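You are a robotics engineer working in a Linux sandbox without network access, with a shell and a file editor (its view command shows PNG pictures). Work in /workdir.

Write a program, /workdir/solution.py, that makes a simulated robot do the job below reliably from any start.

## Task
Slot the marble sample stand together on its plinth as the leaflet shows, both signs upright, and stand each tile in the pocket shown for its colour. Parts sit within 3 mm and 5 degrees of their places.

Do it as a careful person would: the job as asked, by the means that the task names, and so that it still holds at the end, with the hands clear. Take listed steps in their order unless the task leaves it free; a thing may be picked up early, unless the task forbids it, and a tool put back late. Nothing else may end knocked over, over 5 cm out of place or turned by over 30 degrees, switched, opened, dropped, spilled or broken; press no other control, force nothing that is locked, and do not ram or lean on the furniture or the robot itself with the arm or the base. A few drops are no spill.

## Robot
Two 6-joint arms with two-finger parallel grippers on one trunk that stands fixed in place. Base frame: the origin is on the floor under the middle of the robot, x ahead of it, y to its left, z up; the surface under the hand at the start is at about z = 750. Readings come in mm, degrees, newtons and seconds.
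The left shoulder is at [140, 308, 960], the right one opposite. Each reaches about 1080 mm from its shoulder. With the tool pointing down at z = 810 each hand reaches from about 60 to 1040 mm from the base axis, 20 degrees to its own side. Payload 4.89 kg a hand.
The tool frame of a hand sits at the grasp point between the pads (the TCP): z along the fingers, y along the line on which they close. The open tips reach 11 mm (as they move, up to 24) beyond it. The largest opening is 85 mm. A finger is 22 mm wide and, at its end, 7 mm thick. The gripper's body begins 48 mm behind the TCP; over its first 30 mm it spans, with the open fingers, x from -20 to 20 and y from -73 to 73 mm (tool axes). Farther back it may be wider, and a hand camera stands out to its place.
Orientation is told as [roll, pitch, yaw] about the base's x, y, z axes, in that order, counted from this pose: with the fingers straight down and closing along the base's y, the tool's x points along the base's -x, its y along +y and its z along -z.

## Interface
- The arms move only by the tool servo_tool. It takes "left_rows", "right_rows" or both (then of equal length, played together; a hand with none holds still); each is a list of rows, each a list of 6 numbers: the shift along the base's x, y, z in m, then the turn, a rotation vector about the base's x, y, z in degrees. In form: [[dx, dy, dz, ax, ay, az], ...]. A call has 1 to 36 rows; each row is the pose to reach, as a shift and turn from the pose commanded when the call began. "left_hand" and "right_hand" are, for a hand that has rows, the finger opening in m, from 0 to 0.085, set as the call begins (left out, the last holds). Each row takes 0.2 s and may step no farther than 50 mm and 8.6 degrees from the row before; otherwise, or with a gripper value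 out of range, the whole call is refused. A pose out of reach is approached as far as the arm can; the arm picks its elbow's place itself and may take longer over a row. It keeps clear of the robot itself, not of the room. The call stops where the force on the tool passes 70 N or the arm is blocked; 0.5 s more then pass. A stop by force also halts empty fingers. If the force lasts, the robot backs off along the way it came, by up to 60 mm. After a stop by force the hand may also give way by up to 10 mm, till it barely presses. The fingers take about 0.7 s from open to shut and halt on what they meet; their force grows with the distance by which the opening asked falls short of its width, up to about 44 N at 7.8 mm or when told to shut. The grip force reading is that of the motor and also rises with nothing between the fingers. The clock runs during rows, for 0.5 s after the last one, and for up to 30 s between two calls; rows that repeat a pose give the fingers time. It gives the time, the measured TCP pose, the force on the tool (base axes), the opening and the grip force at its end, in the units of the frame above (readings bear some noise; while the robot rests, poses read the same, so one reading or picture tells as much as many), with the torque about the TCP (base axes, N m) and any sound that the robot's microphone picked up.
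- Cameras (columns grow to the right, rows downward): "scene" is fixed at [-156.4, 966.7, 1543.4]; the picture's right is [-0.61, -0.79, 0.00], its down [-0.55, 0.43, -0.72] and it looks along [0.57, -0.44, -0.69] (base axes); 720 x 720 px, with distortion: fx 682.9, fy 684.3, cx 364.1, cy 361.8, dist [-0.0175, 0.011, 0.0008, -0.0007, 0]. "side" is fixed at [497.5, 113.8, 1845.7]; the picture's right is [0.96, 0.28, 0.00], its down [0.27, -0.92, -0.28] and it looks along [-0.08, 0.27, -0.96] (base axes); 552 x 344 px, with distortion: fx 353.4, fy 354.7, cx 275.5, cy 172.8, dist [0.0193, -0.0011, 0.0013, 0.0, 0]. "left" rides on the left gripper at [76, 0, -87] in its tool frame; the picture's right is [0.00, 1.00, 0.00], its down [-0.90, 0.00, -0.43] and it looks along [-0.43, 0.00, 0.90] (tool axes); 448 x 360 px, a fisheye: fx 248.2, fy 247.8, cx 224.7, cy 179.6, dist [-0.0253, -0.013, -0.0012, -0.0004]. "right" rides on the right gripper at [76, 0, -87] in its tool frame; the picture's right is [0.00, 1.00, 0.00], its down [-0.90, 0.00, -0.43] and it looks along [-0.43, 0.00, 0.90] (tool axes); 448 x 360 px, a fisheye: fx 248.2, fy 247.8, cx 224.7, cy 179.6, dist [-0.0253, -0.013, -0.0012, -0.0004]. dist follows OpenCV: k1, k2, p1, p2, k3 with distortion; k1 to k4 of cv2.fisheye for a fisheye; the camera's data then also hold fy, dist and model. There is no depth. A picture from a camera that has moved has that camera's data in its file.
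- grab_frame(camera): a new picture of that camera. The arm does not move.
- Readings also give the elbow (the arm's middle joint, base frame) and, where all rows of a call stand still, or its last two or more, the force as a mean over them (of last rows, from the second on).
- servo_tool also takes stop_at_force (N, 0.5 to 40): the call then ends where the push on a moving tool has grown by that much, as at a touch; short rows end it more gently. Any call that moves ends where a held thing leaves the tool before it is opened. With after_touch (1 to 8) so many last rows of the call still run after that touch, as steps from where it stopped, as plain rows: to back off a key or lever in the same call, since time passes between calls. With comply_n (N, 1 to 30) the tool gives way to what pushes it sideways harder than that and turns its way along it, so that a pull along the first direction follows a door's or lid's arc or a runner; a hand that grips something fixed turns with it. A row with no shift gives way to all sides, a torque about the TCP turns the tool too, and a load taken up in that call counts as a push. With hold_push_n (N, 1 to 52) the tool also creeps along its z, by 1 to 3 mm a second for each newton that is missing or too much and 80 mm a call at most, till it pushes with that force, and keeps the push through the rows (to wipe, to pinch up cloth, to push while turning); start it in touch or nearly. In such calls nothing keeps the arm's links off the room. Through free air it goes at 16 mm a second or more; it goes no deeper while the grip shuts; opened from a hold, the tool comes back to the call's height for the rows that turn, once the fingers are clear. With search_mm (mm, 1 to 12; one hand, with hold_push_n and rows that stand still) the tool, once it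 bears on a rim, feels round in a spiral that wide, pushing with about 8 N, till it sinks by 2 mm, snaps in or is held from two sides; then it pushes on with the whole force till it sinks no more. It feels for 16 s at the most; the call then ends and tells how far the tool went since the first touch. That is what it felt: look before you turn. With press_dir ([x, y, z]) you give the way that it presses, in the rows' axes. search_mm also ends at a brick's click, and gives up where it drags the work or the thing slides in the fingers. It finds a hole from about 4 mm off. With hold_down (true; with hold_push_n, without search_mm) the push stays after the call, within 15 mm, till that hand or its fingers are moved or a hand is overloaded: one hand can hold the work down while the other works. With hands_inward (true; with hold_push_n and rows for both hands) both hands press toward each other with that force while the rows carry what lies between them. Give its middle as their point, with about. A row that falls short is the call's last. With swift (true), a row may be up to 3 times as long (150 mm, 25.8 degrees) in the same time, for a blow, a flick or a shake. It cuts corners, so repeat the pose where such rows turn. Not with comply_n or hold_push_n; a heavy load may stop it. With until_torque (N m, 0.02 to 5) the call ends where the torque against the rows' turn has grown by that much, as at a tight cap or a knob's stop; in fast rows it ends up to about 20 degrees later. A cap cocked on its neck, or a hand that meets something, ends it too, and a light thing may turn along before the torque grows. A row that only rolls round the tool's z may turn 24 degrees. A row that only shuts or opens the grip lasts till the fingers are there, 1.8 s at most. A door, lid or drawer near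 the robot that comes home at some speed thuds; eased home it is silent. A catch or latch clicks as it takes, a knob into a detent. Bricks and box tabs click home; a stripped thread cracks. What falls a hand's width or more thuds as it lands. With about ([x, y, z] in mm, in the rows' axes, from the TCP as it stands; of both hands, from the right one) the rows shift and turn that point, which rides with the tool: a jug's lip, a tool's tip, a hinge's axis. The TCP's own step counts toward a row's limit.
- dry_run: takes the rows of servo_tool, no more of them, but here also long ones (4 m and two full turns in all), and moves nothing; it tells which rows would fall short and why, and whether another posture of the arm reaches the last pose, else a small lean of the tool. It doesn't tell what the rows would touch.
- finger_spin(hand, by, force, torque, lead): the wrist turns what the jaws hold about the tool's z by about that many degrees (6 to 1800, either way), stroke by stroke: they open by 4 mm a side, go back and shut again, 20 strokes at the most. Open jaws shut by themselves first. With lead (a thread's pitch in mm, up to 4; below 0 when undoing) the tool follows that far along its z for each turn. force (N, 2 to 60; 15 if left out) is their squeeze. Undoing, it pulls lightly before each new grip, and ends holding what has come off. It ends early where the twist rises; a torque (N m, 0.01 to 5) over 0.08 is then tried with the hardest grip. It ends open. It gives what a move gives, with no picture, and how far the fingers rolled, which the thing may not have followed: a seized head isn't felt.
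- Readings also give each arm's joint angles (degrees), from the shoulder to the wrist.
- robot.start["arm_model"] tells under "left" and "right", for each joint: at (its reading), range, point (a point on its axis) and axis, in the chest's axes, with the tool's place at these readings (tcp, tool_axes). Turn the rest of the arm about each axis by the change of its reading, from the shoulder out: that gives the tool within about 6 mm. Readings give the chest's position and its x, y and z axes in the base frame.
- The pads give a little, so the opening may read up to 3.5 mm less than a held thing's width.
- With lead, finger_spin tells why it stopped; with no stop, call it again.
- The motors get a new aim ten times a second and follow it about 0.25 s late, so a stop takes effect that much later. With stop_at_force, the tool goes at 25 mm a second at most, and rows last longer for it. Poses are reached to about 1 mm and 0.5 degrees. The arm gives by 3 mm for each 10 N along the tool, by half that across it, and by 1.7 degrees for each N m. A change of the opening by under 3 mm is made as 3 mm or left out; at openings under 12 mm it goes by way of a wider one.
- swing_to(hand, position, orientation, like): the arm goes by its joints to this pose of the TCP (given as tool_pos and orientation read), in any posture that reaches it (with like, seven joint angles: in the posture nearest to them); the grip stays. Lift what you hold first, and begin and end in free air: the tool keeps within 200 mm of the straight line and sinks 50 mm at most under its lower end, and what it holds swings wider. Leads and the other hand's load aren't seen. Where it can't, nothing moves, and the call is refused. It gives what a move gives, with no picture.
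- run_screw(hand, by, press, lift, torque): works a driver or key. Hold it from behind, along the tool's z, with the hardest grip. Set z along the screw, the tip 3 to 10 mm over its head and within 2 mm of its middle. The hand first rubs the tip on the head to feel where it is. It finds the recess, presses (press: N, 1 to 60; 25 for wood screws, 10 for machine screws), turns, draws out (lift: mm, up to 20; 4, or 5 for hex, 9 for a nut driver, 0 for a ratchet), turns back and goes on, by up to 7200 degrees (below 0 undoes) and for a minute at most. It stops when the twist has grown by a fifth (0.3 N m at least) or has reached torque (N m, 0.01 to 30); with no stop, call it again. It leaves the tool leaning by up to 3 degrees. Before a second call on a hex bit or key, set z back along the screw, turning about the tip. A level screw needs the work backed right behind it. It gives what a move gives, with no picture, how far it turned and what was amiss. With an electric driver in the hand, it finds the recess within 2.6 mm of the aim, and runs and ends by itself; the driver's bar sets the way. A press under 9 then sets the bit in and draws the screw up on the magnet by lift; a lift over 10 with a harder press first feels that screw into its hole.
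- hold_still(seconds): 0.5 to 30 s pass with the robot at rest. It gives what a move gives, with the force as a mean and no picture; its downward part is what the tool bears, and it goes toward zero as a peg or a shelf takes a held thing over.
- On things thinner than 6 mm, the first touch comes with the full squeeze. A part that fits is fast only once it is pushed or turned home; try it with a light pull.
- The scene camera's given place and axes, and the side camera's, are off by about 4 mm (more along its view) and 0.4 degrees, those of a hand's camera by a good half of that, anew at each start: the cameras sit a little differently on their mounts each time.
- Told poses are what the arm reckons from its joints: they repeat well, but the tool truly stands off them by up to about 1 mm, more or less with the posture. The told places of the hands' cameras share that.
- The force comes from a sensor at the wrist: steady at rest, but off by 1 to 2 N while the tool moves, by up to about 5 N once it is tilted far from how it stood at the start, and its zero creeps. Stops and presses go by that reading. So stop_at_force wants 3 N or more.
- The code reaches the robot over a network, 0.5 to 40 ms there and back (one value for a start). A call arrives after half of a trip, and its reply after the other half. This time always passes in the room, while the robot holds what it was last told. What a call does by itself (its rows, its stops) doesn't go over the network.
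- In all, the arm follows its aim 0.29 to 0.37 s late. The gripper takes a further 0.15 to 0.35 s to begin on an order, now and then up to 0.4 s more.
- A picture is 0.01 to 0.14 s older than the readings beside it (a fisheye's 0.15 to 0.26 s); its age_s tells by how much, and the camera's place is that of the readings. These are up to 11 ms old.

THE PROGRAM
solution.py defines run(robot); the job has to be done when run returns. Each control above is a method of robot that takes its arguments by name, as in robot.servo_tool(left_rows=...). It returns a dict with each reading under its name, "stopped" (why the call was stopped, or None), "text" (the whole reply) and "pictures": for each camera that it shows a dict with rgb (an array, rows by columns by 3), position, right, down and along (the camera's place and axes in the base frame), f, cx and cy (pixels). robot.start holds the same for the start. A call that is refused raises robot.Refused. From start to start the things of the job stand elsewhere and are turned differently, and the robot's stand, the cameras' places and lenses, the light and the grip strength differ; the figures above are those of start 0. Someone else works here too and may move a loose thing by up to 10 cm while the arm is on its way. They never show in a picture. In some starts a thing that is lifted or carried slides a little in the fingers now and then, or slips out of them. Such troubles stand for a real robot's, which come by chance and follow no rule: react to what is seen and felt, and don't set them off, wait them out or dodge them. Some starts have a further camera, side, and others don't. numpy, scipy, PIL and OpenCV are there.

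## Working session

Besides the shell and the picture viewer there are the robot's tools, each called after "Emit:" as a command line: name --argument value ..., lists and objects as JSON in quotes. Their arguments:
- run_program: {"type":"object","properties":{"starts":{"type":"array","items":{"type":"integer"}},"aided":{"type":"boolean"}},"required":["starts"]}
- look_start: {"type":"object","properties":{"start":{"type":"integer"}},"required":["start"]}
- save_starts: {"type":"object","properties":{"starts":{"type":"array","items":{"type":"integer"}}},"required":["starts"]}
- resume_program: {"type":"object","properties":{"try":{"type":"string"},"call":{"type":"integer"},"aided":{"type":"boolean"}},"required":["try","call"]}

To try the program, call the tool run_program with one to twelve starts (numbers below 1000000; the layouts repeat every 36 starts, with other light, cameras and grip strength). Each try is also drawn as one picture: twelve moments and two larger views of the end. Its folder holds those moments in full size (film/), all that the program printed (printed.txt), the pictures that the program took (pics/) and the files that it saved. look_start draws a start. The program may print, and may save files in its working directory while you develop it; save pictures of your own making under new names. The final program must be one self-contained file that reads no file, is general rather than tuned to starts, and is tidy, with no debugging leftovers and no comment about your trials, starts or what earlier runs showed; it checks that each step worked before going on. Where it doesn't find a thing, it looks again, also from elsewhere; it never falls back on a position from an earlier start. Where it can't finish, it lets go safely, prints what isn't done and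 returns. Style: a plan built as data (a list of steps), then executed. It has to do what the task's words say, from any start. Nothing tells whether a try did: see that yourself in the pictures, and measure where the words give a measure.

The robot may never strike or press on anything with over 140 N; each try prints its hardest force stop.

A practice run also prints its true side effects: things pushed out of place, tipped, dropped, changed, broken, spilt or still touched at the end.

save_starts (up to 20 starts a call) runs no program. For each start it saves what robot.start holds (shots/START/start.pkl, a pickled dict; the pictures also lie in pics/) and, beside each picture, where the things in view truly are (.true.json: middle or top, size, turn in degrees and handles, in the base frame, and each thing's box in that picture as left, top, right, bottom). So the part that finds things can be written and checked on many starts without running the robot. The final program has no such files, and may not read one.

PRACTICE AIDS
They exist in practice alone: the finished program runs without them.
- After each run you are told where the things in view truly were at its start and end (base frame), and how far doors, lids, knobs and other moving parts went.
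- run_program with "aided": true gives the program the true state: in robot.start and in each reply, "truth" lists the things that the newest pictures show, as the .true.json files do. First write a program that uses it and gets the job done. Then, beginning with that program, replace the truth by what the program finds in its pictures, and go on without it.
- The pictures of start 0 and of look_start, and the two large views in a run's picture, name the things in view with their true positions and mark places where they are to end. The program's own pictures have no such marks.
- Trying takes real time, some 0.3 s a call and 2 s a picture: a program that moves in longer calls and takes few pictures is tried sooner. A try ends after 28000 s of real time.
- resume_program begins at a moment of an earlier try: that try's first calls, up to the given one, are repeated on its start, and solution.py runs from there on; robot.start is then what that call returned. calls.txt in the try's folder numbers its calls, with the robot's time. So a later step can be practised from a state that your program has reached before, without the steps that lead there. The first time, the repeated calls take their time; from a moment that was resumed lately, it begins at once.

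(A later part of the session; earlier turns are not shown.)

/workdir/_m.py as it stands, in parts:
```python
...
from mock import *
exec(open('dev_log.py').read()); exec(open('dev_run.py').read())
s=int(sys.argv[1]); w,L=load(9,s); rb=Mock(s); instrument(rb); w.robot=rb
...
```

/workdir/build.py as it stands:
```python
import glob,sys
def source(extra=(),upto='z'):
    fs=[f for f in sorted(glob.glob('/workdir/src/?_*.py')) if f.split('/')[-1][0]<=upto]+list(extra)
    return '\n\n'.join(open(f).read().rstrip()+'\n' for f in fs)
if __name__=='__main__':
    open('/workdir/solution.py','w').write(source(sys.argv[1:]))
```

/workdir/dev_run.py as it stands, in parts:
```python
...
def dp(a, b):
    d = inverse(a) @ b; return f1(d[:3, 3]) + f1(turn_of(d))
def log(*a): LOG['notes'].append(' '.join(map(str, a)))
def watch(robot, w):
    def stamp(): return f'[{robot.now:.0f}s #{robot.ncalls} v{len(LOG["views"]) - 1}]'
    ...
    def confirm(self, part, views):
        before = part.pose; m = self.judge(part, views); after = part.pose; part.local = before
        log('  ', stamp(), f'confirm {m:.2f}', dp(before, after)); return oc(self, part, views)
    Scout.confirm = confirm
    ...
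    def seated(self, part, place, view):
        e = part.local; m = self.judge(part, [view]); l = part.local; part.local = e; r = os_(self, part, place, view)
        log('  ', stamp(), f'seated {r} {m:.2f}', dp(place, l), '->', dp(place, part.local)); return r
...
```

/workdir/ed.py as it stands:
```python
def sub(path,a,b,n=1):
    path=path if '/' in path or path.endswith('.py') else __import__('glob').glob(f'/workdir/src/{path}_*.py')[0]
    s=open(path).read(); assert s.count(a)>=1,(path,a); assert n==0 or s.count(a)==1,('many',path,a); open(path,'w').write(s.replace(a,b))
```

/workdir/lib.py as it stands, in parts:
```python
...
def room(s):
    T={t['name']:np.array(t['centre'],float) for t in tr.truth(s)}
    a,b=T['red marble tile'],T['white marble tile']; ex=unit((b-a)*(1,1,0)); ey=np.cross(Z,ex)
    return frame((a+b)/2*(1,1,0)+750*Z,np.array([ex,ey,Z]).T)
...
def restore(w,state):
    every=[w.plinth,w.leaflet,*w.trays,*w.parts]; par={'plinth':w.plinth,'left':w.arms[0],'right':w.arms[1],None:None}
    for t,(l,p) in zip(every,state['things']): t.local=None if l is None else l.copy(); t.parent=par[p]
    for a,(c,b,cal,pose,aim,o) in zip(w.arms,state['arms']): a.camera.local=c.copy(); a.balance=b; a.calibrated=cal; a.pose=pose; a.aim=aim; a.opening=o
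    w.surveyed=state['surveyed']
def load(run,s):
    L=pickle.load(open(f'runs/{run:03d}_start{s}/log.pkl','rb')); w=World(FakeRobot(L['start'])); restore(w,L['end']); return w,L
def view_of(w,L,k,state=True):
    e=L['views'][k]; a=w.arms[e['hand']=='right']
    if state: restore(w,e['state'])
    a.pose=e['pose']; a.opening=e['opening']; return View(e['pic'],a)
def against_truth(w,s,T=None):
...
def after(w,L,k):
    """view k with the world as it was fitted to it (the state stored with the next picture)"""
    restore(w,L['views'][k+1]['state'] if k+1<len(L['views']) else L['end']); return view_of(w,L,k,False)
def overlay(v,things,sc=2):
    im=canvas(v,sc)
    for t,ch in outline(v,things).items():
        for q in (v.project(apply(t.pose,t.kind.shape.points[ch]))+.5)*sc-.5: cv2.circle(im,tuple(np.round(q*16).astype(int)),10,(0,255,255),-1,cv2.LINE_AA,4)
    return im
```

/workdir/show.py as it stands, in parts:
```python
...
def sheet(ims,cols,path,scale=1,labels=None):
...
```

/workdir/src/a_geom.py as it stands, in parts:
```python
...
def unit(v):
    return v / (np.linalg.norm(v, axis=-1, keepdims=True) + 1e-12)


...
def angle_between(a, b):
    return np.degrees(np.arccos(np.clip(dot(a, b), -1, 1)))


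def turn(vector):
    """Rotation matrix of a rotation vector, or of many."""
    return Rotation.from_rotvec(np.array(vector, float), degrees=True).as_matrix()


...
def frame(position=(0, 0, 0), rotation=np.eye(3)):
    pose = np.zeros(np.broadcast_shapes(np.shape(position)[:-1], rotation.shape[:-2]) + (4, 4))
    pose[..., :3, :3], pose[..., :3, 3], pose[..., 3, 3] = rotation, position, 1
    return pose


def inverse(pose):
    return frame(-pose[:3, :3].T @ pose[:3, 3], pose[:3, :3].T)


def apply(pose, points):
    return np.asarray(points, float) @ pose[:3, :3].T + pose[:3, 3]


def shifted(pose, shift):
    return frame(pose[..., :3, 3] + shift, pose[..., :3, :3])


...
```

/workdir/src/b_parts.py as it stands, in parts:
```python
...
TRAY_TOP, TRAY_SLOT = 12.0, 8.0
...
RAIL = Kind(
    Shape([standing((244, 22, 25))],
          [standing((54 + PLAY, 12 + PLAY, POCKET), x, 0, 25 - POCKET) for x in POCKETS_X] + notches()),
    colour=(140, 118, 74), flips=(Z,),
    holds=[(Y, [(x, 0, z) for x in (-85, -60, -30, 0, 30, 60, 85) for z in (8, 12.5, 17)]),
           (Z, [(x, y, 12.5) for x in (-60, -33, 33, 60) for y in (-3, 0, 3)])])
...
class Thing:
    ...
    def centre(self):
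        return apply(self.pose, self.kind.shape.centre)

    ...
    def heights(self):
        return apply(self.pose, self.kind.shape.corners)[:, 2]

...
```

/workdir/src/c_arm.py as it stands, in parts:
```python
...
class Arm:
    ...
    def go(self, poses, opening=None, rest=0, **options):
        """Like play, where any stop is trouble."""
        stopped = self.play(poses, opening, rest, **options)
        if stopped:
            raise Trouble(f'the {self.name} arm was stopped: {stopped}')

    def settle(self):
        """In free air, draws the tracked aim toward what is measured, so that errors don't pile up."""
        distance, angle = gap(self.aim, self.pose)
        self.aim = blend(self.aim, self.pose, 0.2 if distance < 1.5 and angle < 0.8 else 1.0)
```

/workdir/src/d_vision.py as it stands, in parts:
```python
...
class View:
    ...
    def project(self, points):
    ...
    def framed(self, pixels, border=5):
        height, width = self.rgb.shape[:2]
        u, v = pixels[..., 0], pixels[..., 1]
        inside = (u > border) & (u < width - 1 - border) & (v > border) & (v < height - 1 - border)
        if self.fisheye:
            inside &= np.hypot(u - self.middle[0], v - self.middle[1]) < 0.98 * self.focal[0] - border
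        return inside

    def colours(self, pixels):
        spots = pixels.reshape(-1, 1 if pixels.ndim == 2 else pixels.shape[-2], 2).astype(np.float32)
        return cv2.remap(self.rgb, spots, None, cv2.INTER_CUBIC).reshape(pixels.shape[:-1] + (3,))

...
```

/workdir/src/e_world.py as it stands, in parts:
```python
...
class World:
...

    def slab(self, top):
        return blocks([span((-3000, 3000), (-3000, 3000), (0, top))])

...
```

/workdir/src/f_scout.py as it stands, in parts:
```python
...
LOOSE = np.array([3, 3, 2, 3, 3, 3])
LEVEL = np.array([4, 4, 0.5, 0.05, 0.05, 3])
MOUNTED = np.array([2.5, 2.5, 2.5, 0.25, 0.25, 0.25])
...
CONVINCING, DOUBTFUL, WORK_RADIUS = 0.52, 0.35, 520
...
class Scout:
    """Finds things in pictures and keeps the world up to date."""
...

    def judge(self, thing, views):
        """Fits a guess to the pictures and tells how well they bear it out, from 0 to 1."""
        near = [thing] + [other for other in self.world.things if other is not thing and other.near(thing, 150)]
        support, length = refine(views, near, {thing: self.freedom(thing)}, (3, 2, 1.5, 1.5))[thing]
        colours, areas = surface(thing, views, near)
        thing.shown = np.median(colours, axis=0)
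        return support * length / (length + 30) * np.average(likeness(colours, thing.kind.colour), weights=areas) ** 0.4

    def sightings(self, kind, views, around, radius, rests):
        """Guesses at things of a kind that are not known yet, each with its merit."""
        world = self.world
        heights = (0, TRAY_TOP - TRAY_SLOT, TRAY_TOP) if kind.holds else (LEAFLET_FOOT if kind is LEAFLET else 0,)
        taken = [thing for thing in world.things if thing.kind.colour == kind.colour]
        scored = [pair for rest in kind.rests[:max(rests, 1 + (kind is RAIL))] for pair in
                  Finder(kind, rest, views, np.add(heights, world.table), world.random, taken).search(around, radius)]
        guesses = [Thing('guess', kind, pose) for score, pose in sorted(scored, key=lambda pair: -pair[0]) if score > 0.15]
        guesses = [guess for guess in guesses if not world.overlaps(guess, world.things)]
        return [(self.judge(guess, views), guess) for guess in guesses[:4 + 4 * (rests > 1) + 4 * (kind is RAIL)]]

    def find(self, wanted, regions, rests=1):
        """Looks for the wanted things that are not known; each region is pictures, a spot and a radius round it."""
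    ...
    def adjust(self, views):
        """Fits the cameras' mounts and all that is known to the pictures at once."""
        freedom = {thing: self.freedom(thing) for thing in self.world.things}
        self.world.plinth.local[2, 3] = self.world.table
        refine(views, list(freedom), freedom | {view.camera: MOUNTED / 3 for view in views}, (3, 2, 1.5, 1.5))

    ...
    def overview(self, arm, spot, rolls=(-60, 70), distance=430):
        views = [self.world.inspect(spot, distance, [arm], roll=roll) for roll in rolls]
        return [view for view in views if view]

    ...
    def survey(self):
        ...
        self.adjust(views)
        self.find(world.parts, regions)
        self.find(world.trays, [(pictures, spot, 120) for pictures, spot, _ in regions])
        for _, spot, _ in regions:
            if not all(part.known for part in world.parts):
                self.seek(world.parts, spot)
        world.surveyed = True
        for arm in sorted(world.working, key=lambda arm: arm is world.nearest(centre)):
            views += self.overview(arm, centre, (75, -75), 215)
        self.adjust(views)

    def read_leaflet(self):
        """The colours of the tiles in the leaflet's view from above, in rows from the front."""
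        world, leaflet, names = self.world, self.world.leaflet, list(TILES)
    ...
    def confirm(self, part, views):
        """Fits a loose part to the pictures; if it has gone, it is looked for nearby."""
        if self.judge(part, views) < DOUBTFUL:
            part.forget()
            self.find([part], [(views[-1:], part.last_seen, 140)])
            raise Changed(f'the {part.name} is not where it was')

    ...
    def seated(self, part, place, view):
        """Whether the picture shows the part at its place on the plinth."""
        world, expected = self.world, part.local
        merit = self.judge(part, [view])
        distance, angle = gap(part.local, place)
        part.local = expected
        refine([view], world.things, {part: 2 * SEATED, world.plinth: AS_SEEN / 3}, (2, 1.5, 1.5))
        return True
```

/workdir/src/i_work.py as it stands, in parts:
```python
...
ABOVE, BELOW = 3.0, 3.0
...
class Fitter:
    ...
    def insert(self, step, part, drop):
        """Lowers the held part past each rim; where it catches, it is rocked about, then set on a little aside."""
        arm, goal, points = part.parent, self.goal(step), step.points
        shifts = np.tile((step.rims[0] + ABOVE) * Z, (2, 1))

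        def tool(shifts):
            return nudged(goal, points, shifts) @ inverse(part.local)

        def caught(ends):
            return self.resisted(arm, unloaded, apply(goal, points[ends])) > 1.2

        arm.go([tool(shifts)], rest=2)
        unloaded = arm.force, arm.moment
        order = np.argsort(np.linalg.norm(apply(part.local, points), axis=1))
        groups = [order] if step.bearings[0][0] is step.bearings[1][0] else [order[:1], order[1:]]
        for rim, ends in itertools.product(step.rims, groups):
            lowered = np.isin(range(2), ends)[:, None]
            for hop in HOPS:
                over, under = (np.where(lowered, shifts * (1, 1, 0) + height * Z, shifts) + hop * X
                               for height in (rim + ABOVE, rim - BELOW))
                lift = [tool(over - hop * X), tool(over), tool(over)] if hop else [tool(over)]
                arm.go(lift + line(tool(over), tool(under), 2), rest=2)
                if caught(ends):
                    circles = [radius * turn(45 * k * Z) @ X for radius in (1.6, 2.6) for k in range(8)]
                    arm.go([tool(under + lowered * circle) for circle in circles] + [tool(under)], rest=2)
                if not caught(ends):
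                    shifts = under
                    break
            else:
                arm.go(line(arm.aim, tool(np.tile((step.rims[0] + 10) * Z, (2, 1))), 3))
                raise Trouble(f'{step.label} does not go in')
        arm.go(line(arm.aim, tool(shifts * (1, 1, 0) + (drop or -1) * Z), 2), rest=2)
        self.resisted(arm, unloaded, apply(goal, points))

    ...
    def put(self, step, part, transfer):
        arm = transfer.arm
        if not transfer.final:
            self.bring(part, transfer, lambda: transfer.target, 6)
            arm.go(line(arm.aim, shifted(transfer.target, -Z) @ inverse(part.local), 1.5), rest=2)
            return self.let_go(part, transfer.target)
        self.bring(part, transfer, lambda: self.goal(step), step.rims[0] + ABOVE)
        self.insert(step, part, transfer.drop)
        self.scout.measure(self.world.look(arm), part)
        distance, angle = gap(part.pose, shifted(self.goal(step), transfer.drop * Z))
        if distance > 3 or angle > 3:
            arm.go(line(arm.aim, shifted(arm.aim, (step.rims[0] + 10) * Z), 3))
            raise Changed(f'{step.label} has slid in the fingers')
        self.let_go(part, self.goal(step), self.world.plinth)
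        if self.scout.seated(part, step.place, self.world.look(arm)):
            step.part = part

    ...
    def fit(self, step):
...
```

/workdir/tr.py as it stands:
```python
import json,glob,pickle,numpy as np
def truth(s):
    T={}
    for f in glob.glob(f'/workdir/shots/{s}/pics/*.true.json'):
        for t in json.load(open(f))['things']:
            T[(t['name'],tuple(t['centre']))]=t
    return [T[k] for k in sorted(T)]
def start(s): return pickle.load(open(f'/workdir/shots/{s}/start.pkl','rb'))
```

```bash
cd /workdir; python - <<'E'
from ed import sub
sub('e','''    def slab(self, top):''','''    def resting(self, part):
        """The poses close to the part's own in which it lies flat on the table, on a tray or in a tray's slot."""
        axes, top = part.pose[:3, :3].T, frame((*part.centre[:2], part.heights.max()))
        up = max([*axes, *-axes], key=lambda axis: axis[2])
        flat = top @ frame(rotation=turn(unit(np.cross(up, Z)) * angle_between(up, Z))) @ inverse(top) @ part.pose
        on_tray = [np.all(np.abs(apply(inverse(tray.pose), part.centre)[:2]) < tray.kind.shape.size[:2] / 2)
                   for tray in self.trays if tray.known]
        levels = [TRAY_TOP - TRAY_SLOT, TRAY_TOP] * (any(on_tray) or len(on_tray) < 2) + [0] * (not any(on_tray))
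        rises = self.table + np.array(levels) - apply(flat, part.kind.shape.corners)[:, 2].min()
        return [shifted(flat, rise * Z) for rise in rises if -6 < rise < 10 and angle_between(up, Z) < 7]

    def slab(self, top):''')
sub('f','''    def judge(self, thing, views):
        """Fits a guess to the pictures and tells how well they bear it out, from 0 to 1."""''','''    def judge(self, thing, views, freedom):
        """Fits a guess to the pictures and tells how well they bear it out, from 0 to 1."""''')
sub('f',"{thing: self.freedom(thing)}, (3, 2, 1.5, 1.5))[thing]","{thing: freedom}, (3, 2, 1.5, 1.5))[thing]")
sub('f',"(self.judge(guess, views), guess)","(self.judge(guess, views, self.freedom(guess)), guess)")
sub('f','''    def sightings(''','''    def settle(self, part, views):
        """Fits a loose part to the pictures, resting flat unless they speak against that; gives the merit."""
        fits = []
        for pose, freedom, bonus in [(part.pose, LOOSE, 0)] + [(flat, LEVEL, 0.06) for flat in self.world.resting(part)]:
            part.local = pose
            merit = self.judge(part, views, freedom)
            fits.append((merit + bonus, merit, part.local))
        _, merit, part.local = max(fits, key=lambda fit: fit[0])
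        return merit

    def sightings(''')
sub('f',"if self.judge(part, views) < DOUBTFUL:","if self.settle(part, views) < DOUBTFUL:")
sub('f',"merit = self.judge(part, [view])","merit = self.judge(part, [view], LOOSE)")
sub('f','''            views += self.overview(arm, centre, (75, -75), 215)
        self.adjust(views)
''','''            views += self.overview(arm, centre, (75, -75), 215)
        self.adjust(views)
        for part in world.loose:
            self.settle(part, views)
''')
sub('f',"LEVEL = np.array([4, 4, 0.5, 0.05, 0.05, 3])","LEVEL = np.array([3, 3, 0.3, 0.05, 0.05, 3])")
sub('i','''        arm.go([tool(shifts)], rest=2)
        unloaded = arm.force, arm.moment
''','''        unloaded = arm.force, arm.moment
''')
sub('i',"step.rims[0] + ABOVE)\n        self.insert","step.rims[0] + ABOVE + 2)\n        self.insert")
sub('i',"if distance > 3 or angle > 3:","if distance > 6 or angle > 5:")
sub('i','''                if caught(ends):
                    circles = [radius * turn(45 * k * Z) @ X for radius in (1.6, 2.6) for k in range(8)]
                    arm.go([tool(under + lowered * circle) for circle in circles] + [tool(under)], rest=2)
                if not caught(ends):
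                    shifts = under
                    break
''','''                stuck = caught(ends)
                if stuck:
                    circles = [radius * turn(45 * k * Z) @ X for radius in (1.6, 2.6) for k in range(8)]
                    arm.go([tool(under + lowered * circle) for circle in circles] + [tool(under)], rest=2)
                if not stuck or not caught(ends):
                    shifts = under
                    break
''')
sub('dev_run.py',"m = self.judge(part, views); after","m = self.settle(part, views); after")
sub('dev_run.py',"m = self.judge(part, [view]); l","m = self.judge(part, [view], LOOSE); l")
sub('dev_run.py',"log('  ', stamp(), f'confirm {m:.2f}', dp(before, after))","log('  ', stamp(), f'confirm {m:.2f}', dp(before, after), f'z{apply(after, part.kind.shape.corners)[:, 2].min() - 750:.1f} tilt{angle_between(np.abs(after[2, :3]).max() * Z, Z):.1f}')")
E
cat > _a.py <<'E'
from lib import *
for run,s in ((9,27),(9,3),(9,11),(11,17),(11,1)):
    w,L=load(run,s); S=Scout(w); n={17:8,1:13}.get(s,len(L['views'])-1); restore(w,L['views'][n]['state']); V=[view_of(w,L,k,False) for k in range(n)]
    F=room(s); S.find(w.trays,[(V,apply(F,(k*295,-70,0)),100) for k in (-1,1)])
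    print(s,against_truth(w,s)); t0=time.time()
    m=[round(S.settle(p,V),2) for p in w.loose]; print('  ',against_truth(w,s),round(w.parts[0].heights.min()-750,1),round(time.time()-t0,1))
E
python _a.py
```

```text
27 plinth(0,1,-2) header(-0,-1,-2) side(-1,1,-2) side(-0,0,-2) rail(-0,1,-2)t89 rail(-1,-0,-1) rail(-0,-0,-1) white(0,-1,-0) pink(-0,1,-1) yellow(0,1,-0) red(-0,0,-3) green(0,-1,0) blue(-0,1,-3) orange(0,1,-1) purple(-0,-0,-0) black(-0,1,-4)
   plinth(0,1,-2) header(-1,-1,-0) side(-1,1,-3) side(0,2,-0) rail(0,0,-1)t90 rail(-1,-0,-0) rail(0,-0,0) white(-0,-0,-0) pink(-1,0,-0) yellow(0,1,-0) red(-1,0,-2) green(0,-1,-0) blue(-1,-0,-0) orange(-0,-0,-0) purple(0,-0,-0) black(-0,1,-3) 3.8 3.5
3 plinth(0,0,-1) header(-1,0,-1)t2 side(0,0,-1) side(-0,1,-1) rail(1,-0,-0) rail(0,0,0) rail(-1,3,-6)t13 white(0,-0,-1) pink(1,1,-0) yellow(1,-0,0) red(-0,2,-2) green(0,-0,-0) blue(-0,-0,-2) orange(0,-0,-1) purple(-0,-1,-0) black(1,1,-3)
   plinth(0,0,-1) header(-0,-1,-0) side(0,1,-0) side(-0,1,-0) rail(1,-0,0) rail(-0,0,0) rail(-1,2,-5)t13 white(-0,-0,-0) pink(0,1,-0) yellow(0,-1,-0) red(-1,2,-2) green(0,-0,-0) blue(-0,0,-0) orange(-0,-0,-0) purple(0,-1,0) black(1,1,-3) 3.8 2.7
11 plinth(-0,-0,0) header(2,1,-3) side(1,1,-1) side(0,2,5) rail(0,1,1) rail(0,0,1) rail(-2,-1,-2)t12 white(-1,-1,-0) pink(1,1,0) yellow(-1,-2,1) red(0,0,-1) green(0,1,0) blue(0,-0,-2) orange(-1,-2,-0) purple(-1,-0,1) black(1,1,-2)
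   plinth(-0,-0,0) header(2,2,-0) side(-0,1,-0) side(-0,1,0) rail(0,1,1) rail(0,0,1) rail(-0,-1,-1)t11 white(-0,-0,0) pink(1,1,0) yellow(0,-1,-0) red(-1,0,-0) green(1,0,0) blue(1,-0,-0) orange(0,-1,0) purple(-0,-0,0) black(1,1,-0) 4.0 5.1
17 plinth(-0,-1,-1) header(-0,-0,-2) side(-0,-0,-0) side(-1,1,-0) rail(1,-1,0) rail(0,-0,0) rail(0,0,-1) white(0,1,-2) pink(-0,-0,-0) yellow(0,0,-0) red(-1,0,-1) green(0,-0,-0) blue(-1,-1,-1) orange(0,0,-1) purple(-0,-1,-1) black(-0,1,-3)
   plinth(-0,-1,-1) header(-0,0,-0) side(-1,-1,-0) side(-1,1,-0) rail(1,-1,0) rail(0,-0,0) rail(0,0,-0) white(0,1,-2) pink(-1,-0,-0) yellow(-0,0,-0) red(-1,-0,-0) green(0,-0,-0) blue(-1,-1,-0) orange(-0,0,-0) purple(-0,-0,-0) black(-0,1,-3) 3.9 2.9
1 plinth(-0,-0,-0) header(-1,1,-0) side(-1,1,-0) side(0,1,-0) rail(-0,0,1) rail(0,0,0) rail(0,-0,0)t2 white(-0,-0,-0) pink(1,0,0) yellow(-0,0,-0)t2 red(0,1,-1) green(-1,-1,-0) blue(0,0,-1) orange(0,1,-0)t2 purple(-1,-1,0) black(1,1,-2)
   plinth(-0,-0,-0) header(-1,0,-0) side(-1,1,-0) side(-0,1,-0) rail(-0,0,1) rail(0,-0,0) rail(-0,-0,0) white(-0,-0,-0) pink(1,0,0) yellow(1,-0,-0) red(-0,0,-0) green(-0,-1,-0) blue(0,-0,-0) orange(0,-0,-0) purple(-0,-1,-0) black(1,1,-0) 3.9 5.2
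```

```bash
cd /workdir; cat > _a.py <<'E'
from lib import *
for run,s in ((9,27),(9,3),(11,17)):
    w,L=load(run,s); S=Scout(w); n={17:8,1:13}.get(s,len(L['views'])-1); restore(w,L['views'][n]['state']); V=[view_of(w,L,k,False) for k in range(n)]
    F=room(s); S.find(w.trays,[(V,apply(F,(k*295,-70,0)),100) for k in (-1,1)]); o=[]
    for p in w.loose:
        p0=p.local; r=[]
        for pose,fr in [(p0,LOOSE)]+[(x,LEVEL) for x in w.resting(p)]:
            p.local=pose; r.append(f'{S.judge(p,V,fr):.2f}@{p.heights.min()-750:.0f}')
        p.local=p0; o.append(p.name.split()[0]+' '+'/'.join(r))
    print(s,'; '.join(o))
p=w.parts[-1]; p.local=w.resting(p)[0]; S.judge(p,V,LEVEL); ims=[]
for v in V:
    c=v.project(p.centre[None])
    if v.framed(c,30)[0] and len(ims)<6:
        c=(c[0]*6).astype(int); ims.append(overlay(v,w.things,6)[c[1]-170:c[1]+170,c[0]-170:c[0]+170])
sheet(ims,6,'v/a.png')
E
python _a.py
```

```text
27 brass 0.63@-6/0.71@4; header 0.62@1/0.56@4; side 0.58@1/0.52@4; side 0.56@1/0.52@4; rail 0.83@-3/0.79@-1; rail 0.75@11/0.75@11; rail 0.73@10/0.71@12; white 0.72@3/0.72@4/0.47@12; pink 0.75@3/0.72@4/0.46@12; yellow 0.70@3/0.70@4/0.30@12; red 0.56@1/0.49@4; green 0.70@4/0.68@4/0.48@12; blue 0.73@2/0.70@4; orange 0.62@3/0.60@4/0.34@12; purple 0.66@4/0.66@4/0.36@12; black 0.63@0/0.52@4
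3 brass 0.69@3/0.66@4/0.46@12; header 0.58@2/0.55@4/0.41@12; side 0.64@2/0.58@4/0.43@12; side 0.61@2/0.57@4/0.38@12; rail 0.82@11/0.81@12; rail 0.81@11/0.80@12; rail 0.79@-3; white 0.74@3/0.72@4/0.40@12; pink 0.74@3/0.73@4/0.44@12; yellow 0.70@4/0.70@4/0.45@12; red 0.63@2/0.55@4; green 0.60@3/0.61@4/0.48@12; blue 0.62@2/0.60@4/0.47@12; orange 0.65@3/0.65@4/0.41@12; purple 0.65@4/0.65@4/0.40@12; black 0.69@1/0.58@4
17 brass 0.72@3/0.71@4/0.46@12; header 0.64@1/0.61@4; side 0.78@2/0.73@4/0.51@12; side 0.65@2/0.64@4/0.48@12; rail 0.79@11/0.78@12; rail 0.78@12/0.78@12; rail 0.79@10/0.79@11; white 0.77@2/0.69@4/0.54@12; pink 0.71@4/0.71@4/0.38@12; yellow 0.73@4/0.73@4/0.38@12; red 0.71@2/0.67@4/0.43@12; green 0.72@3/0.71@4/0.38@12; blue 0.70@3/0.66@4/0.46@12; orange 0.67@3/0.64@4/0.45@12; purple 0.71@3/0.71@4/0.41@12; black 0.67@1/0.56@4
```

View /workdir/v/a.png

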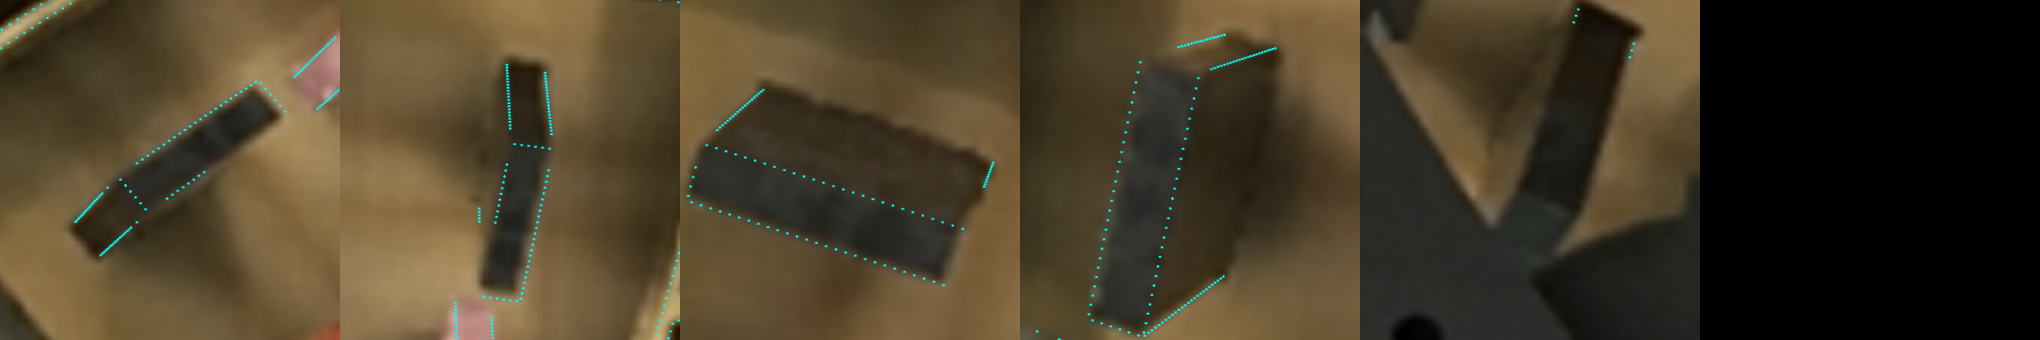

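```bash
cd /workdir; cat > _a.py <<'E'
from lib import *
import lib
def make(g):
    def nearest_edges(view, pixels, normals, radius):
        steps = np.arange(-radius - 1, radius + 1.01, 0.5)
        along = normals[:, ::-1] * (-1, 1)
        spots = pixels[:, None] + steps[:, None] * normals[:, None]
        profile = np.mean([view.colours(spots + side * along[:, None]) for side in (-1.2, 0, 1.2)], axis=0)
        level=profile.mean(axis=(1,2),keepdims=True)+1
        profile=level/g*(np.maximum(profile,0)/level)**g
        slope = np.linalg.norm(profile[:, 2:] - profile[:, :-2], axis=2)
        peaks = (slope[:, 1:-1] >= slope[:, 2:]) & (slope[:, 1:-1] > slope[:, :-2])
        merit = peaks * np.sqrt(slope[:, 1:-1]) * np.exp(-(steps[2:-2] / radius) ** 2)
        rows, best = np.arange(len(pixels)), merit.argmax(axis=1) + 1
        a, b, c = (slope[rows, best + k] for k in (-1, 0, 1))
        offsets = steps[best + 1] + np.clip(0.25 * (a - c) / (a - 2 * b + c - 1e-9), -0.25, 0.25)
        return offsets, peaks.any(axis=1) * np.clip((b - 3) / (6 + 0.12 * level[:,0,0]), 0, 1)
    return nearest_edges
for g in (1,1.6,2.2,2.8):
  lib.nearest_edges=make(g); Zs={}; M=[]
  for run,s in ((9,27),(9,3),(11,17),(11,1),(10,0)):
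    w,L=load(run,s); S=Scout(w); n={17:8,1:13,0:9}.get(s,len(L['views'])-1); restore(w,L['views'][n]['state']); V=[view_of(w,L,k,False) for k in range(n)]
    for p in w.loose: p.local=(w.resting(p) or [p.local])[0]
    S.adjust(V); S.adjust(V)
    for p in w.loose:
        M.append(S.judge(p,V,LOOSE))
        if p.kind is not RAIL: Zs.setdefault(p.name.split()[0],[]).append(p.heights.min()-754)
  print(g,' '.join(f'{k}{np.median(v):+.1f}' for k,v in Zs.items()),'rms',np.sqrt(np.mean(np.square(sum(Zs.values(),[])))).round(2),'merit',np.mean(M).round(3),np.min(M).round(2))
E
python _a.py
```

```text
1 brass-0.7 header-1.5 side-1.5 white-0.3 pink-0.0 yellow-0.3 red-1.3 green-0.3 blue-0.9 orange-0.8 purple-0.2 black-2.0 rms 1.24 merit 0.712 0.58
1.6 brass-0.5 header-1.5 side-1.1 white-0.4 pink-0.6 yellow-0.5 red-1.3 green-0.3 blue-1.2 orange-1.2 purple-0.2 black-1.8 rms 1.11 merit 0.726 0.56
2.2 brass-0.7 header-1.5 side-0.7 white-0.5 pink-1.1 yellow-0.6 red-1.2 green-0.0 blue-1.1 orange-1.3 purple-0.3 black-1.5 rms 1.07 merit 0.721 0.55
2.8 brass-0.2 header-1.2 side-0.5 white-0.8 pink-1.5 yellow-1.0 red-1.1 green-0.1 blue-1.3 orange-1.5 purple-0.5 black-1.2 rms 1.19 merit 0.706 0.53
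```

```bash
cd /workdir; python - <<'E'
from ed import sub
sub('d','''    slope = np.linalg.norm(profile[:, 2:] - profile[:, :-2], axis=2)
''','''    level = profile.mean(axis=(1, 2), keepdims=True) + 1
    profile = level / GAMMA * (np.maximum(profile, 0) / level) ** GAMMA
    slope = np.linalg.norm(profile[:, 2:] - profile[:, :-2], axis=2)
''')
sub('d',"(6 + 0.12 * profile.mean(axis=(1, 2)))","(6 + 0.12 * level.ravel())")
sub('d',"BINS = 8","BINS, GAMMA = 8, 1.8")
sub('f',"(flat, LEVEL, 0.06)","(flat, LEVEL, 0.15)")
E
python build.py dev_log.py dev_run.py
```

```text
(no output)
```

Emit:
run_program --starts '[17,1]'

```text
start 17: the program ran to its end; ended at 800 s after 377 calls; force stops 0; side effects: ms sign is still touched; picture: runs/012_start17/film.png
truly, at the start (base frame, mm): slate plinth middle [508.0, 505.0, 760.0], turned -86.0 degrees; stepped side middle [538.0, 888.0, 829.0], turned -91.0 degrees; stepped side middle [509.0, 99.0, 829.0], turned -91.0 degrees; sample rail middle [357.0, 790.0, 774.0], turned -91.0 degrees; white marble tile middle [548.0, 273.0, 784.0], turned -91.0 degrees; pink marble tile middle [483.0, 808.0, 784.0], turned -91.0 degrees; yellow marble tile middle [486.0, 180.0, 784.0], turned -91.0 degrees; sample rail middle [414.0, 789.0, 774.0], turned -91.0 degrees; red marble tile middle [552.0, 713.0, 784.0], turned -91.0 degrees; green marble tile middle [428.0, 276.0, 784.0], turned -91.0 degrees; blue marble tile middle [553.0, 808.0, 784.0], turned -91.0 degrees; sample rail middle [376.0, 277.0, 774.0], turned 96.0 degrees; orange marble tile middle [546.0, 178.0, 784.0], turned -91.0 degrees; purple marble tile middle [488.0, 275.0, 784.0], turned -91.0 degrees; black marble tile middle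 [482.0, 713.0, 784.0], turned -91.0 degrees; header sign middle [611.0, 197.0, 779.0], turned -91.0 degrees
truly, at the end (base frame, mm): slate plinth middle [508.0, 505.0, 760.0], turned -86.0 degrees; stepped side middle [522.0, 398.0, 833.0], turned -86.0 degrees; stepped side middle [506.0, 613.0, 833.0], turned -86.0 degrees; sample rail middle [506.0, 505.0, 811.0], turned -86.0 degrees; white marble tile middle [548.0, 273.0, 784.0], turned -91.0 degrees; pink marble tile middle [483.0, 808.0, 784.0], turned -91.0 degrees; yellow marble tile middle [486.0, 180.0, 784.0], turned -91.0 degrees; sample rail middle [470.0, 502.0, 787.0], turned -86.0 degrees; red marble tile middle [552.0, 713.0, 784.0], turned -91.0 degrees; green marble tile middle [428.0, 276.0, 784.0], turned -91.0 degrees; blue marble tile middle [553.0, 808.0, 784.0], turned -91.0 degrees; sample rail middle [542.0, 508.0, 835.0], turned -86.0 degrees; orange marble tile middle [546.0, 178.0, 784.0], turned -91.0 degrees; purple marble tile middle [488.0, 275.0, 784.0], turned -91.0 degrees; black marble tile middle [482.0, 713.0, 784.0], turned -91.0 degrees; header sign middle [568.0, 499.0, 944.0], turned -86.0 degrees
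missing [] views 8 t 53.8
the brass plate: the brass plate does not go in
the brass plate: the brass plate does not go in
the brass plate: the brass plate has slid in the fingers
the header sign: the header sign is not where it was
the header sign: the header sign does not go in
the header sign: the header sign does not go in
the header sign: the header sign does not go in
the header sign: the header sign does not go in
the header sign: the header sign does not go in
the header sign: the header sign does not go in
the header sign: the header sign does not go in
the header sign: the header sign does not go in
the header sign: the header sign does not go in
Traceback (most recent call last):
  File "solution.py", line 1751, in run
    f.fit(step)
    ~~~~~^^^^^^
  File "solution.py", line 1678, in fit
    raise Trouble(f'{step.label} could not be fitted')
<run_path>.Trouble: the header sign could not be fitted

start 1: the program ran to its end; ended at 633 s after 397 calls; force stops 0; side effects: none; picture: runs/012_start1/film.png
truly, at the start (base frame, mm): slate plinth middle [750.0, -103.0, 760.0], turned -133.0 degrees; stepped side middle [1033.0, 171.0, 829.0], turned -134.0 degrees; stepped side middle [466.0, -378.0, 829.0], turned -137.0 degrees; sample rail middle [834.0, 223.0, 774.0], turned -134.0 degrees; white marble tile middle [618.0, -284.0, 784.0], turned -137.0 degrees; pink marble tile middle [938.0, 151.0, 784.0], turned -134.0 degrees; yellow marble tile middle [507.0, -305.0, 784.0], turned -137.0 degrees; sample rail middle [906.0, 211.0, 774.0], turned 54.0 degrees; red marble tile middle [924.0, 34.0, 784.0], turned -134.0 degrees; green marble tile middle [536.0, -196.0, 784.0], turned -137.0 degrees; blue marble tile middle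 [989.0, 103.0, 784.0], turned -134.0 degrees; sample rail middle [391.0, -221.0, 774.0], turned -138.0 degrees; orange marble tile middle [548.0, -349.0, 784.0], turned -137.0 degrees; purple marble tile middle [577.0, -240.0, 784.0], turned -137.0 degrees; black marble tile middle [873.0, 82.0, 784.0], turned -134.0 degrees; header sign middle [607.0, -383.0, 779.0], turned -137.0 degrees
truly, at the end (base frame, mm): slate plinth middle [750.0, -103.0, 760.0], turned -133.0 degrees; stepped side middle [680.0, -186.0, 833.0], turned -133.0 degrees; stepped side middle [827.0, -28.0, 833.0], turned -133.0 degrees; sample rail middle [747.0, -101.0, 811.0], turned 47.0 degrees; white marble tile middle [766.0, -28.0, 816.0], turned -133.0 degrees; pink marble tile middle [721.0, -76.0, 816.0], turned -132.0 degrees; yellow marble tile middle [676.0, -124.0, 816.0], turned 47.0 degrees; sample rail middle [774.0, -125.0, 835.0], turned 47.0 degrees; red marble tile middle [792.0, -52.0, 840.0], turned -133.0 degrees; green marble tile middle [747.0, -101.0, 840.0], turned 47.0 degrees; blue marble tile middle [701.0, -151.0, 842.0], turned -133.0 degrees; sample rail middle [721.0, -76.0, 787.0], turned -133.0 degrees; orange marble tile middle [819.0, -77.0, 864.0], turned -133.0 degrees; purple marble tile middle [773.0, -125.0, 864.0], turned 47.0 degrees; black marble tile middle [728.0, -173.0, 864.0], turned -133.0 degrees; header sign middle [807.0, -191.0, 753.0], turned -134.0 degrees
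missing [] views 12 t 79.1
the right side: the right side has slid in the fingers
the right side: the right side has slid in the fingers
the right side: the right side has slid in the fingers
the right side: the right side has slid in the fingers
done 633.0
```

```bash
cd /workdir; cat > nt.sh <<'E'
#!/bin/bash
# nt.sh RUNDIR PATTERN [N]: the notes of the step(s) that match
awk -v p="$2" '/^\[/{on=($0~p)} on' runs/$1/notes.txt | head -${3:-30} | sed 's/  */ /g; s/-0\.0/0/g; s/0\.0/0/g' | cut -c1-150
E
chmod +x nt.sh; ./nt.sh 012_start17 'brass' 20; echo; ./nt.sh 012_start17 header 22; echo;  ./nt.sh 012_start1 'header|blue' 30;  ./nt.sh 012_start1 'right side' 10
```

```text
[62s #26 v9] the brass plate l final c1.2 w5 drop0 tip (30 0 13.0) way (0 0 -1.0)
 [68s #29 v10] confirm 0.64 (-0.2 0.5 0)(0 0 0.7) z4.0 tilt0
 [70s #31 v11] confirm 0.56 (-0.9 -0.3 8.0)(0 0 0) z12.0 tilt0
 [74s #34 v11] held w5.2 F (0.6 -0.1 -1.4)
 [78s #36 v12] measure held 0.62/193 (0 0.2 0.7)(-0.1 0.1 0) plinth 0.90/840 (-0.5 0.1 0.1)(0 0 -0.2)
 [80s #38 v13] measure held 0.64/203 (0 0 0.8)(0 0.2 0.1) plinth 0.70/959 (0 0.1 -0.1)(0 0 -0.1)
 [82s #39 v13] give 1.7 F (-1.3 0 5.7) M (-0.5 -0.3 0.3) at (0.3 0.6 8.9 0.3 0.4 9.2)
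 [86s #40 v13] give 1.8 F (-1.5 0.1 5.8) M (-0.5 -0.2 0.1) at (0 0.2 8.9 0 0 9.2)
 [89s #41 v13] give 1.6 F (-1.2 -0.1 5.3) M (-0.1 -0.3 0.2) at (0.4 0.3 8.9 0.4 0.1 9.2)
 [93s #42 v13] give 1.5 F (-1.2 0.8 5.0) M (-0.7 -0.4 0.1) at (0.3 0.1 9.0 0.3 -0.1 9.2)
 [96s #43 v13] give 1.3 F (-1.3 -0.8 4.4) M (0.1 -0.5 0.4) at (-0.7 0.5 8.7 -0.7 0.2 9.0)
 [100s #44 v13] give 1.7 F (-1.6 -1.1 5.4) M (0.5 0 0) at (-0.8 0.2 8.8 -0.8 -0.1 9.0)
 [102s #45 v13] give 1.6 F (-2.2 3.5 4.2) M (1.6 -0.2 0.3) at (0.4 0.4 9.6 0.4 0.3 9.3)
 [107s #46 v13] give 1.8 F (-1.1 4.3 5.4) M (0.8 1.1 -0.1) at (0.5 0.3 9.5 0.4 0 9.3)
 [109s #47 v13] give 1.3 F (-0.6 -5.4 4.3) M (0.1 0 0.4) at (-0.6 0.6 8.8 -0.6 0.3 9.1)
 [113s #48 v13] give 1.7 F (-1.7 -2.7 5.8) M (-0.3 0.3 0.3) at (-0.6 0.6 8.7 -0.6 0.4 9.0)
[116s #50 v13] the brass plate l final c0.3 w5 drop0 tip (-29.8 -0.2 13.9) way (0 0 -1.0)
 [124s #53 v14] measure held 0.71/244 (-0.6 0.1 -0.2)(-0.1 -0.2 0) plinth 0.87/894 (0.7 -0.3 -0.1)(0 0 0.3)
 [126s #55 v15] measure held 0.70/135 (-0.5 -0.2 0.3)(0.1 0.1 -0.1) plinth 0.59/996 (-0.8 -0.1 0.4)(0 0 -0.3)
 [128s #56 v15] give 1.6 F (1.0 -7.1 3.9) M (-2.2 -0.5 -0.1) at (2.1 0.4 8.4 2.1 0.6 8.7)

[327s #182 v52] the header sign l final c0 w6 drop0 tip (0 0 18.0) way (0 0 -1.0)
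 [335s #185 v53] confirm 0.21 (0 0.2 0.2)(0 0 0.3) z12.0 tilt0
[335s #185 v53] the header sign l final c0 w6 drop0 tip (0 0 25.0) way (0 0 -1.0)
 [337s #187 v54] confirm 0.50 (-0.7 -0.1 5.0)(-0.1 0.9 0) z4.0 tilt0
 [338s #189 v55] confirm 0.47 (0 -0.1 0)(0 0 0) z4.0 tilt0
 [344s #192 v55] held w5.9 F (0.5 0.2 -0.3)
 [347s #194 v56] measure held 0.78/511 (0 0.1 -0.5)(0 1.7 0) plinth 0.77/253 (0.7 0.4 -0.3)(0.1 0.1 -0.1)
 [348s #196 v57] measure held 0.80/417 (0 0 0.5)(0 0.3 0) plinth 0.87/182 (0 -0.5 -0.1)(0 -0.1 0)
 [350s #197 v57] give 0.3 F (0.2 -0.4 0.2) M (0.7 0.3 -0.3) at (-0.4 -0.4 19.4 -0.5 0 24.4)
 [352s #198 v57] give -0.1 F (0.4 -0.4 0.6) M (0.7 0.9 -0.3) at (0 -0.3 19.2 0 -0.3 19.4)
 [353s #199 v57] give 3.1 F (0.7 -0.4 4.8) M (5.3 0.8 -0.5) at (-1.4 -0.2 8.9 -1.6 0.2 18.9)
 [358s #200 v57] give 2.7 F (-0.7 -0.7 4.0) M (4.6 1.3 0.3) at (-0.6 0.1 7.6 -0.9 0.9 19.1)
 [360s #201 v57] give 2.5 F (0 -0.3 3.9) M (4.2 1.5 0) at (0.2 0.1 7.5 -0.1 0.4 19.4)
 [364s #202 v57] give 2.1 F (0.6 0 3.5) M (3.3 0.6 -0.4) at (0.2 -0.8 7.0 -0.2 -0.1 18.9)
 [366s #203 v57] give 2.1 F (-0.5 -0.3 3.4) M (3.3 1.6 0.3) at (-1.3 -0.4 6.8 -1.7 0.3 19.1)
 [371s #204 v57] give 1.6 F (0.6 0.1 2.7) M (2.5 0.8 -0.5) at (-1.1 -0.9 6.8 -1.4 -0.2 19.4)
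 [373s #205 v57] give 2.3 F (0.2 -0.4 3.2) M (4.2 1.0 -0.4) at (1.5 0.2 6.8 1.2 0.5 19.1)
 [377s #206 v57] give 2.0 F (0.6 0 3.1) M (3.4 1.5 0.1) at (1.9 -0.6 6.6 1.5 0.5 19.2)
 [379s #207 v57] give 1.4 F (0.7 -0.5 2.1) M (2.4 0.6 -0.4) at (-1.7 -0.2 6.3 -2.1 0.6 18.6)
 [384s #208 v57] give 1.4 F (0.7 -0.3 2.2) M (2.3 0.8 -0.3) at (-1.9 -0.5 6.0 -2.3 -0.2 18.3)
[387s #210 v57] the header sign l final c0 w6 drop0 tip (0.7 -0.1 24.7) way (0 0 -1.0)
 [388s #212 v58] measure held 0.76/416 (0 0 -0.1)(0 1.1 0) plinth 0.84/190 (-0.5 0.1 0)(0 0 0)

[326s #194 v60] the header sign r final c0 w6 drop0 tip (0 0 18.0) way (0 0 -1.0)
 [338s #199 v61] confirm 0.52 (0 0 8.3)(0 0 0.2) z12.0 tilt0
 [339s #201 v62] confirm 0.54 (0 -0.1 0)(0 0 -0.1) z12.0 tilt0
 [345s #204 v62] held w5.9 F (-0.1 1.1 -1.8)
 [349s #206 v63] measure held 0.49/533 (0.2 0.2 0.9)(0 0 -0.2) plinth 0.12/136 (-0.4 -1.3 0.3)(0 -0.1 -0.5)
 [350s #208 v64] measure held 0.52/545 (0 0.1 0.8)(0 0 0.2) plinth 0.38/140 (-0.3 -0.5 -0.8)(0.1 0 -0.1)
 [352s #209 v64] give 0.6 F (0 0.1 1.6) M (0.8 0.2 0.7) at (0.2 0.8 21.3 0.1 1.8 25.5)
 [354s #210 v64] give 1.0 F (-0.6 0.6 2.5) M (-1.0 -0.1 1.1) at (0.5 0.8 20.8 0.5 1.8 20.8)
 [355s #211 v64] give 1.1 F (-1.1 -1.3 2.4) M (0.5 -1.1 1.1) at (1.0 1.2 7.6 0.6 1.9 20.4)
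 [357s #212 v64] give 1.3 F (0.5 -2.5 3.2) M (-0.9 0.5 1.7) at (1.0 1.5 5.8 1.0 2.5 6.6)
 [361s #213 v64] give -0.1 F (-0.8 -1.7 0.1) M (0.4 -0.4 1.6) at (1.1 1.2 6.1 1.1 1.8 6.1)
 [363s #214 v64] give 1.4 F (-0.1 -2.2 2.5) M (0.8 -1.9 1.8) at (-0.1 1.6 2.4 -0.1 2.6 1.0)
 [363s #215 v65] measure held 0.53/512 (-0.2 -0.2 0.5)(0 -0.1 -0.9) plinth 0.25/192 (-0.8 -0.1 0.4)(-0.1 0 -0.1)
 [367s #218 v66] seated True 0.12 (-0.4 -0.1 0.1)(0.1 0.3 0.1) -> (-0.4 -0.5 0)(0 0 0.3)
[477s #291 v90] the blue tile l final c1.3 w54 drop0 tip (0 3.0 30) way (0 0.5 -0.9)
 [480s #293 v91] confirm 0.73 (0.1 -1.5 -2.5)(-3.3 -0.5 0.4) z0.8 tilt3.3
 [481s #295 v92] confirm 0.73 (-0.4 2.2 1.1)(2.6 0.6 0.1) z2.2 tilt0.8
 [487s #298 v92] held w54.0 F (-0.2 0.2 -2.4)
 [491s #300 v93] measure held 0.76/532 (-1.0 -0.4 -0.6)(0.2 -0.3 0) plinth 0.38/147 (-0.9 -0.8 0.2)(0 0.1 0.1)
 [492s #302 v94] measure held 0.78/548 (0.2 -0.1 -0.1)(-0.1 -0.2 0.1) plinth 0.38/630 (-0.1 0.2 0.2)(0.1 -0.1 0)
 [494s #303 v94] give 0 F (0.1 -0.1 0) M (-0.2 0.4 -0.3) at (-0.2 0 12.2 -0.2 -0.1 12.1)
 [497s #304 v94] give 1.2 F (-0.3 0.1 4.0) M (-0.4 0.3 -0.1) at (-0.1 0.3 1.7 -0.1 0.3 1.6)
 [497s #305 v95] measure held 0.80/401 (-0.7 0.1 0.8)(-0.2 -0.4 0) plinth 0.55/777 (-0.3 -0.3 0.2)(-0.2 0.1 0)
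 [501s #308 v96] seated True 0.79 (0 0.2 1.0)(-0.3 -0.1 0.8) -> (0.6 2.5 0)(0 0 0.2)
[146s #73 v24] the right side l final c1.9 w10 drop0 tip (0 0 30) way (0 0.6 -0.8)
 [153s #76 v25] confirm 0.72 (-0.3 -0.2 0)(0 0 -0.4) z3.8 tilt0
 [155s #78 v26] confirm 0.74 (0 0 -0.1)(0 0 0) z3.7 tilt0
 [164s #81 v26] held w10.1 F (-0.9 0.7 -2.7)
 [168s #83 v27] measure held 0.69/561 (-1.6 -0.3 1.8)(0 -0.4 0.1) plinth 0.75/471 (0.2 -0.8 0.7)(0 -0.1 0)
 [170s #85 v28] measure held 0.67/536 (0 0 0.6)(0 -1.0 0) plinth 0.69/945 (-0.4 0.4 0.2)(0 0 0)
 [172s #86 v28] give 0.6 F (0.2 0.2 1.9) M (0 0.5 -0.2) at (0.5 0.1 9.9 0.2 0.1 9.7)
 [174s #87 v28] give 3.5 F (0.2 -1.2 11.3) M (-0.2 1.3 -0.8) at (0.1 0.8 5.0 -0.1 0.8 5.9)
 [174s #88 v29] measure held 0.63/411 (-2.7 0 0.5)(0 1.9 0) plinth 0.61/875 (-0.2 -0.2 0.1)(0.2 0 0)
[178s #90 v29] the right side l final c0.8 w10 drop0 tip (-0.3 -4.8 29.6) way (0 0.6 -0.8)
```

View /workdir/runs/012_start1/film.png

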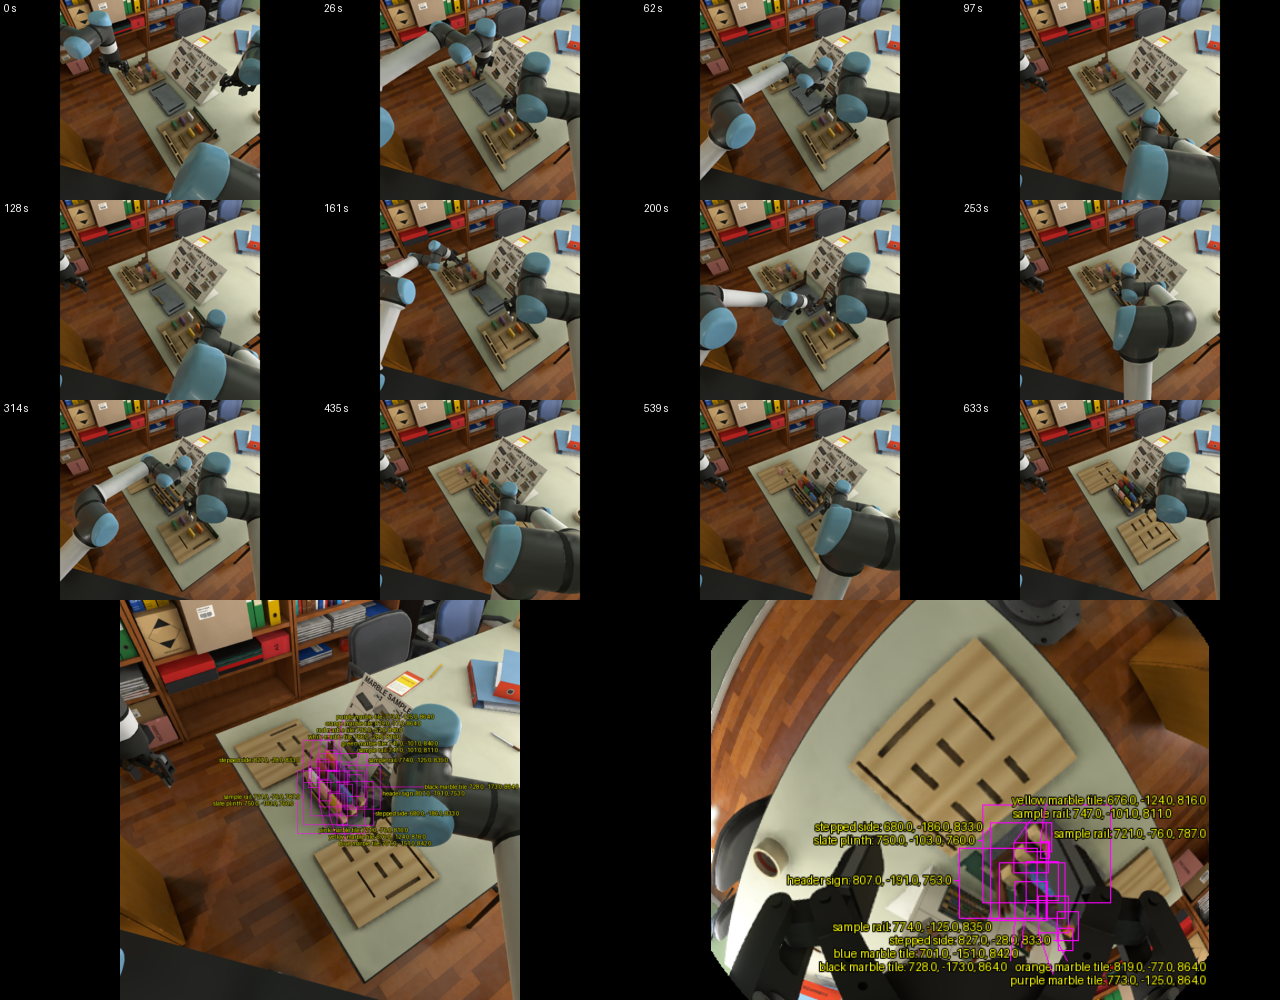

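```bash
cd /workdir; cat > ov.py <<'E'
# ov.py RUN START k k ... : overlays as fitted
from lib import *
w,L=load(int(sys.argv[1]),int(sys.argv[2])); ims=[]; ks=sys.argv[3:]
for k in ks:
    v=after(w,L,int(k)); v.rgb=255*(v.rgb/255)**.75; ims.append(overlay(v,w.things,2 if len(ks)<=4 else 1.5))
sheet(ims,2 if len(ks)<=4 else 3,'v/a.png')
E
python ov.py 12 1 59 61 63 64 65 66
```

```text
(no output)
```

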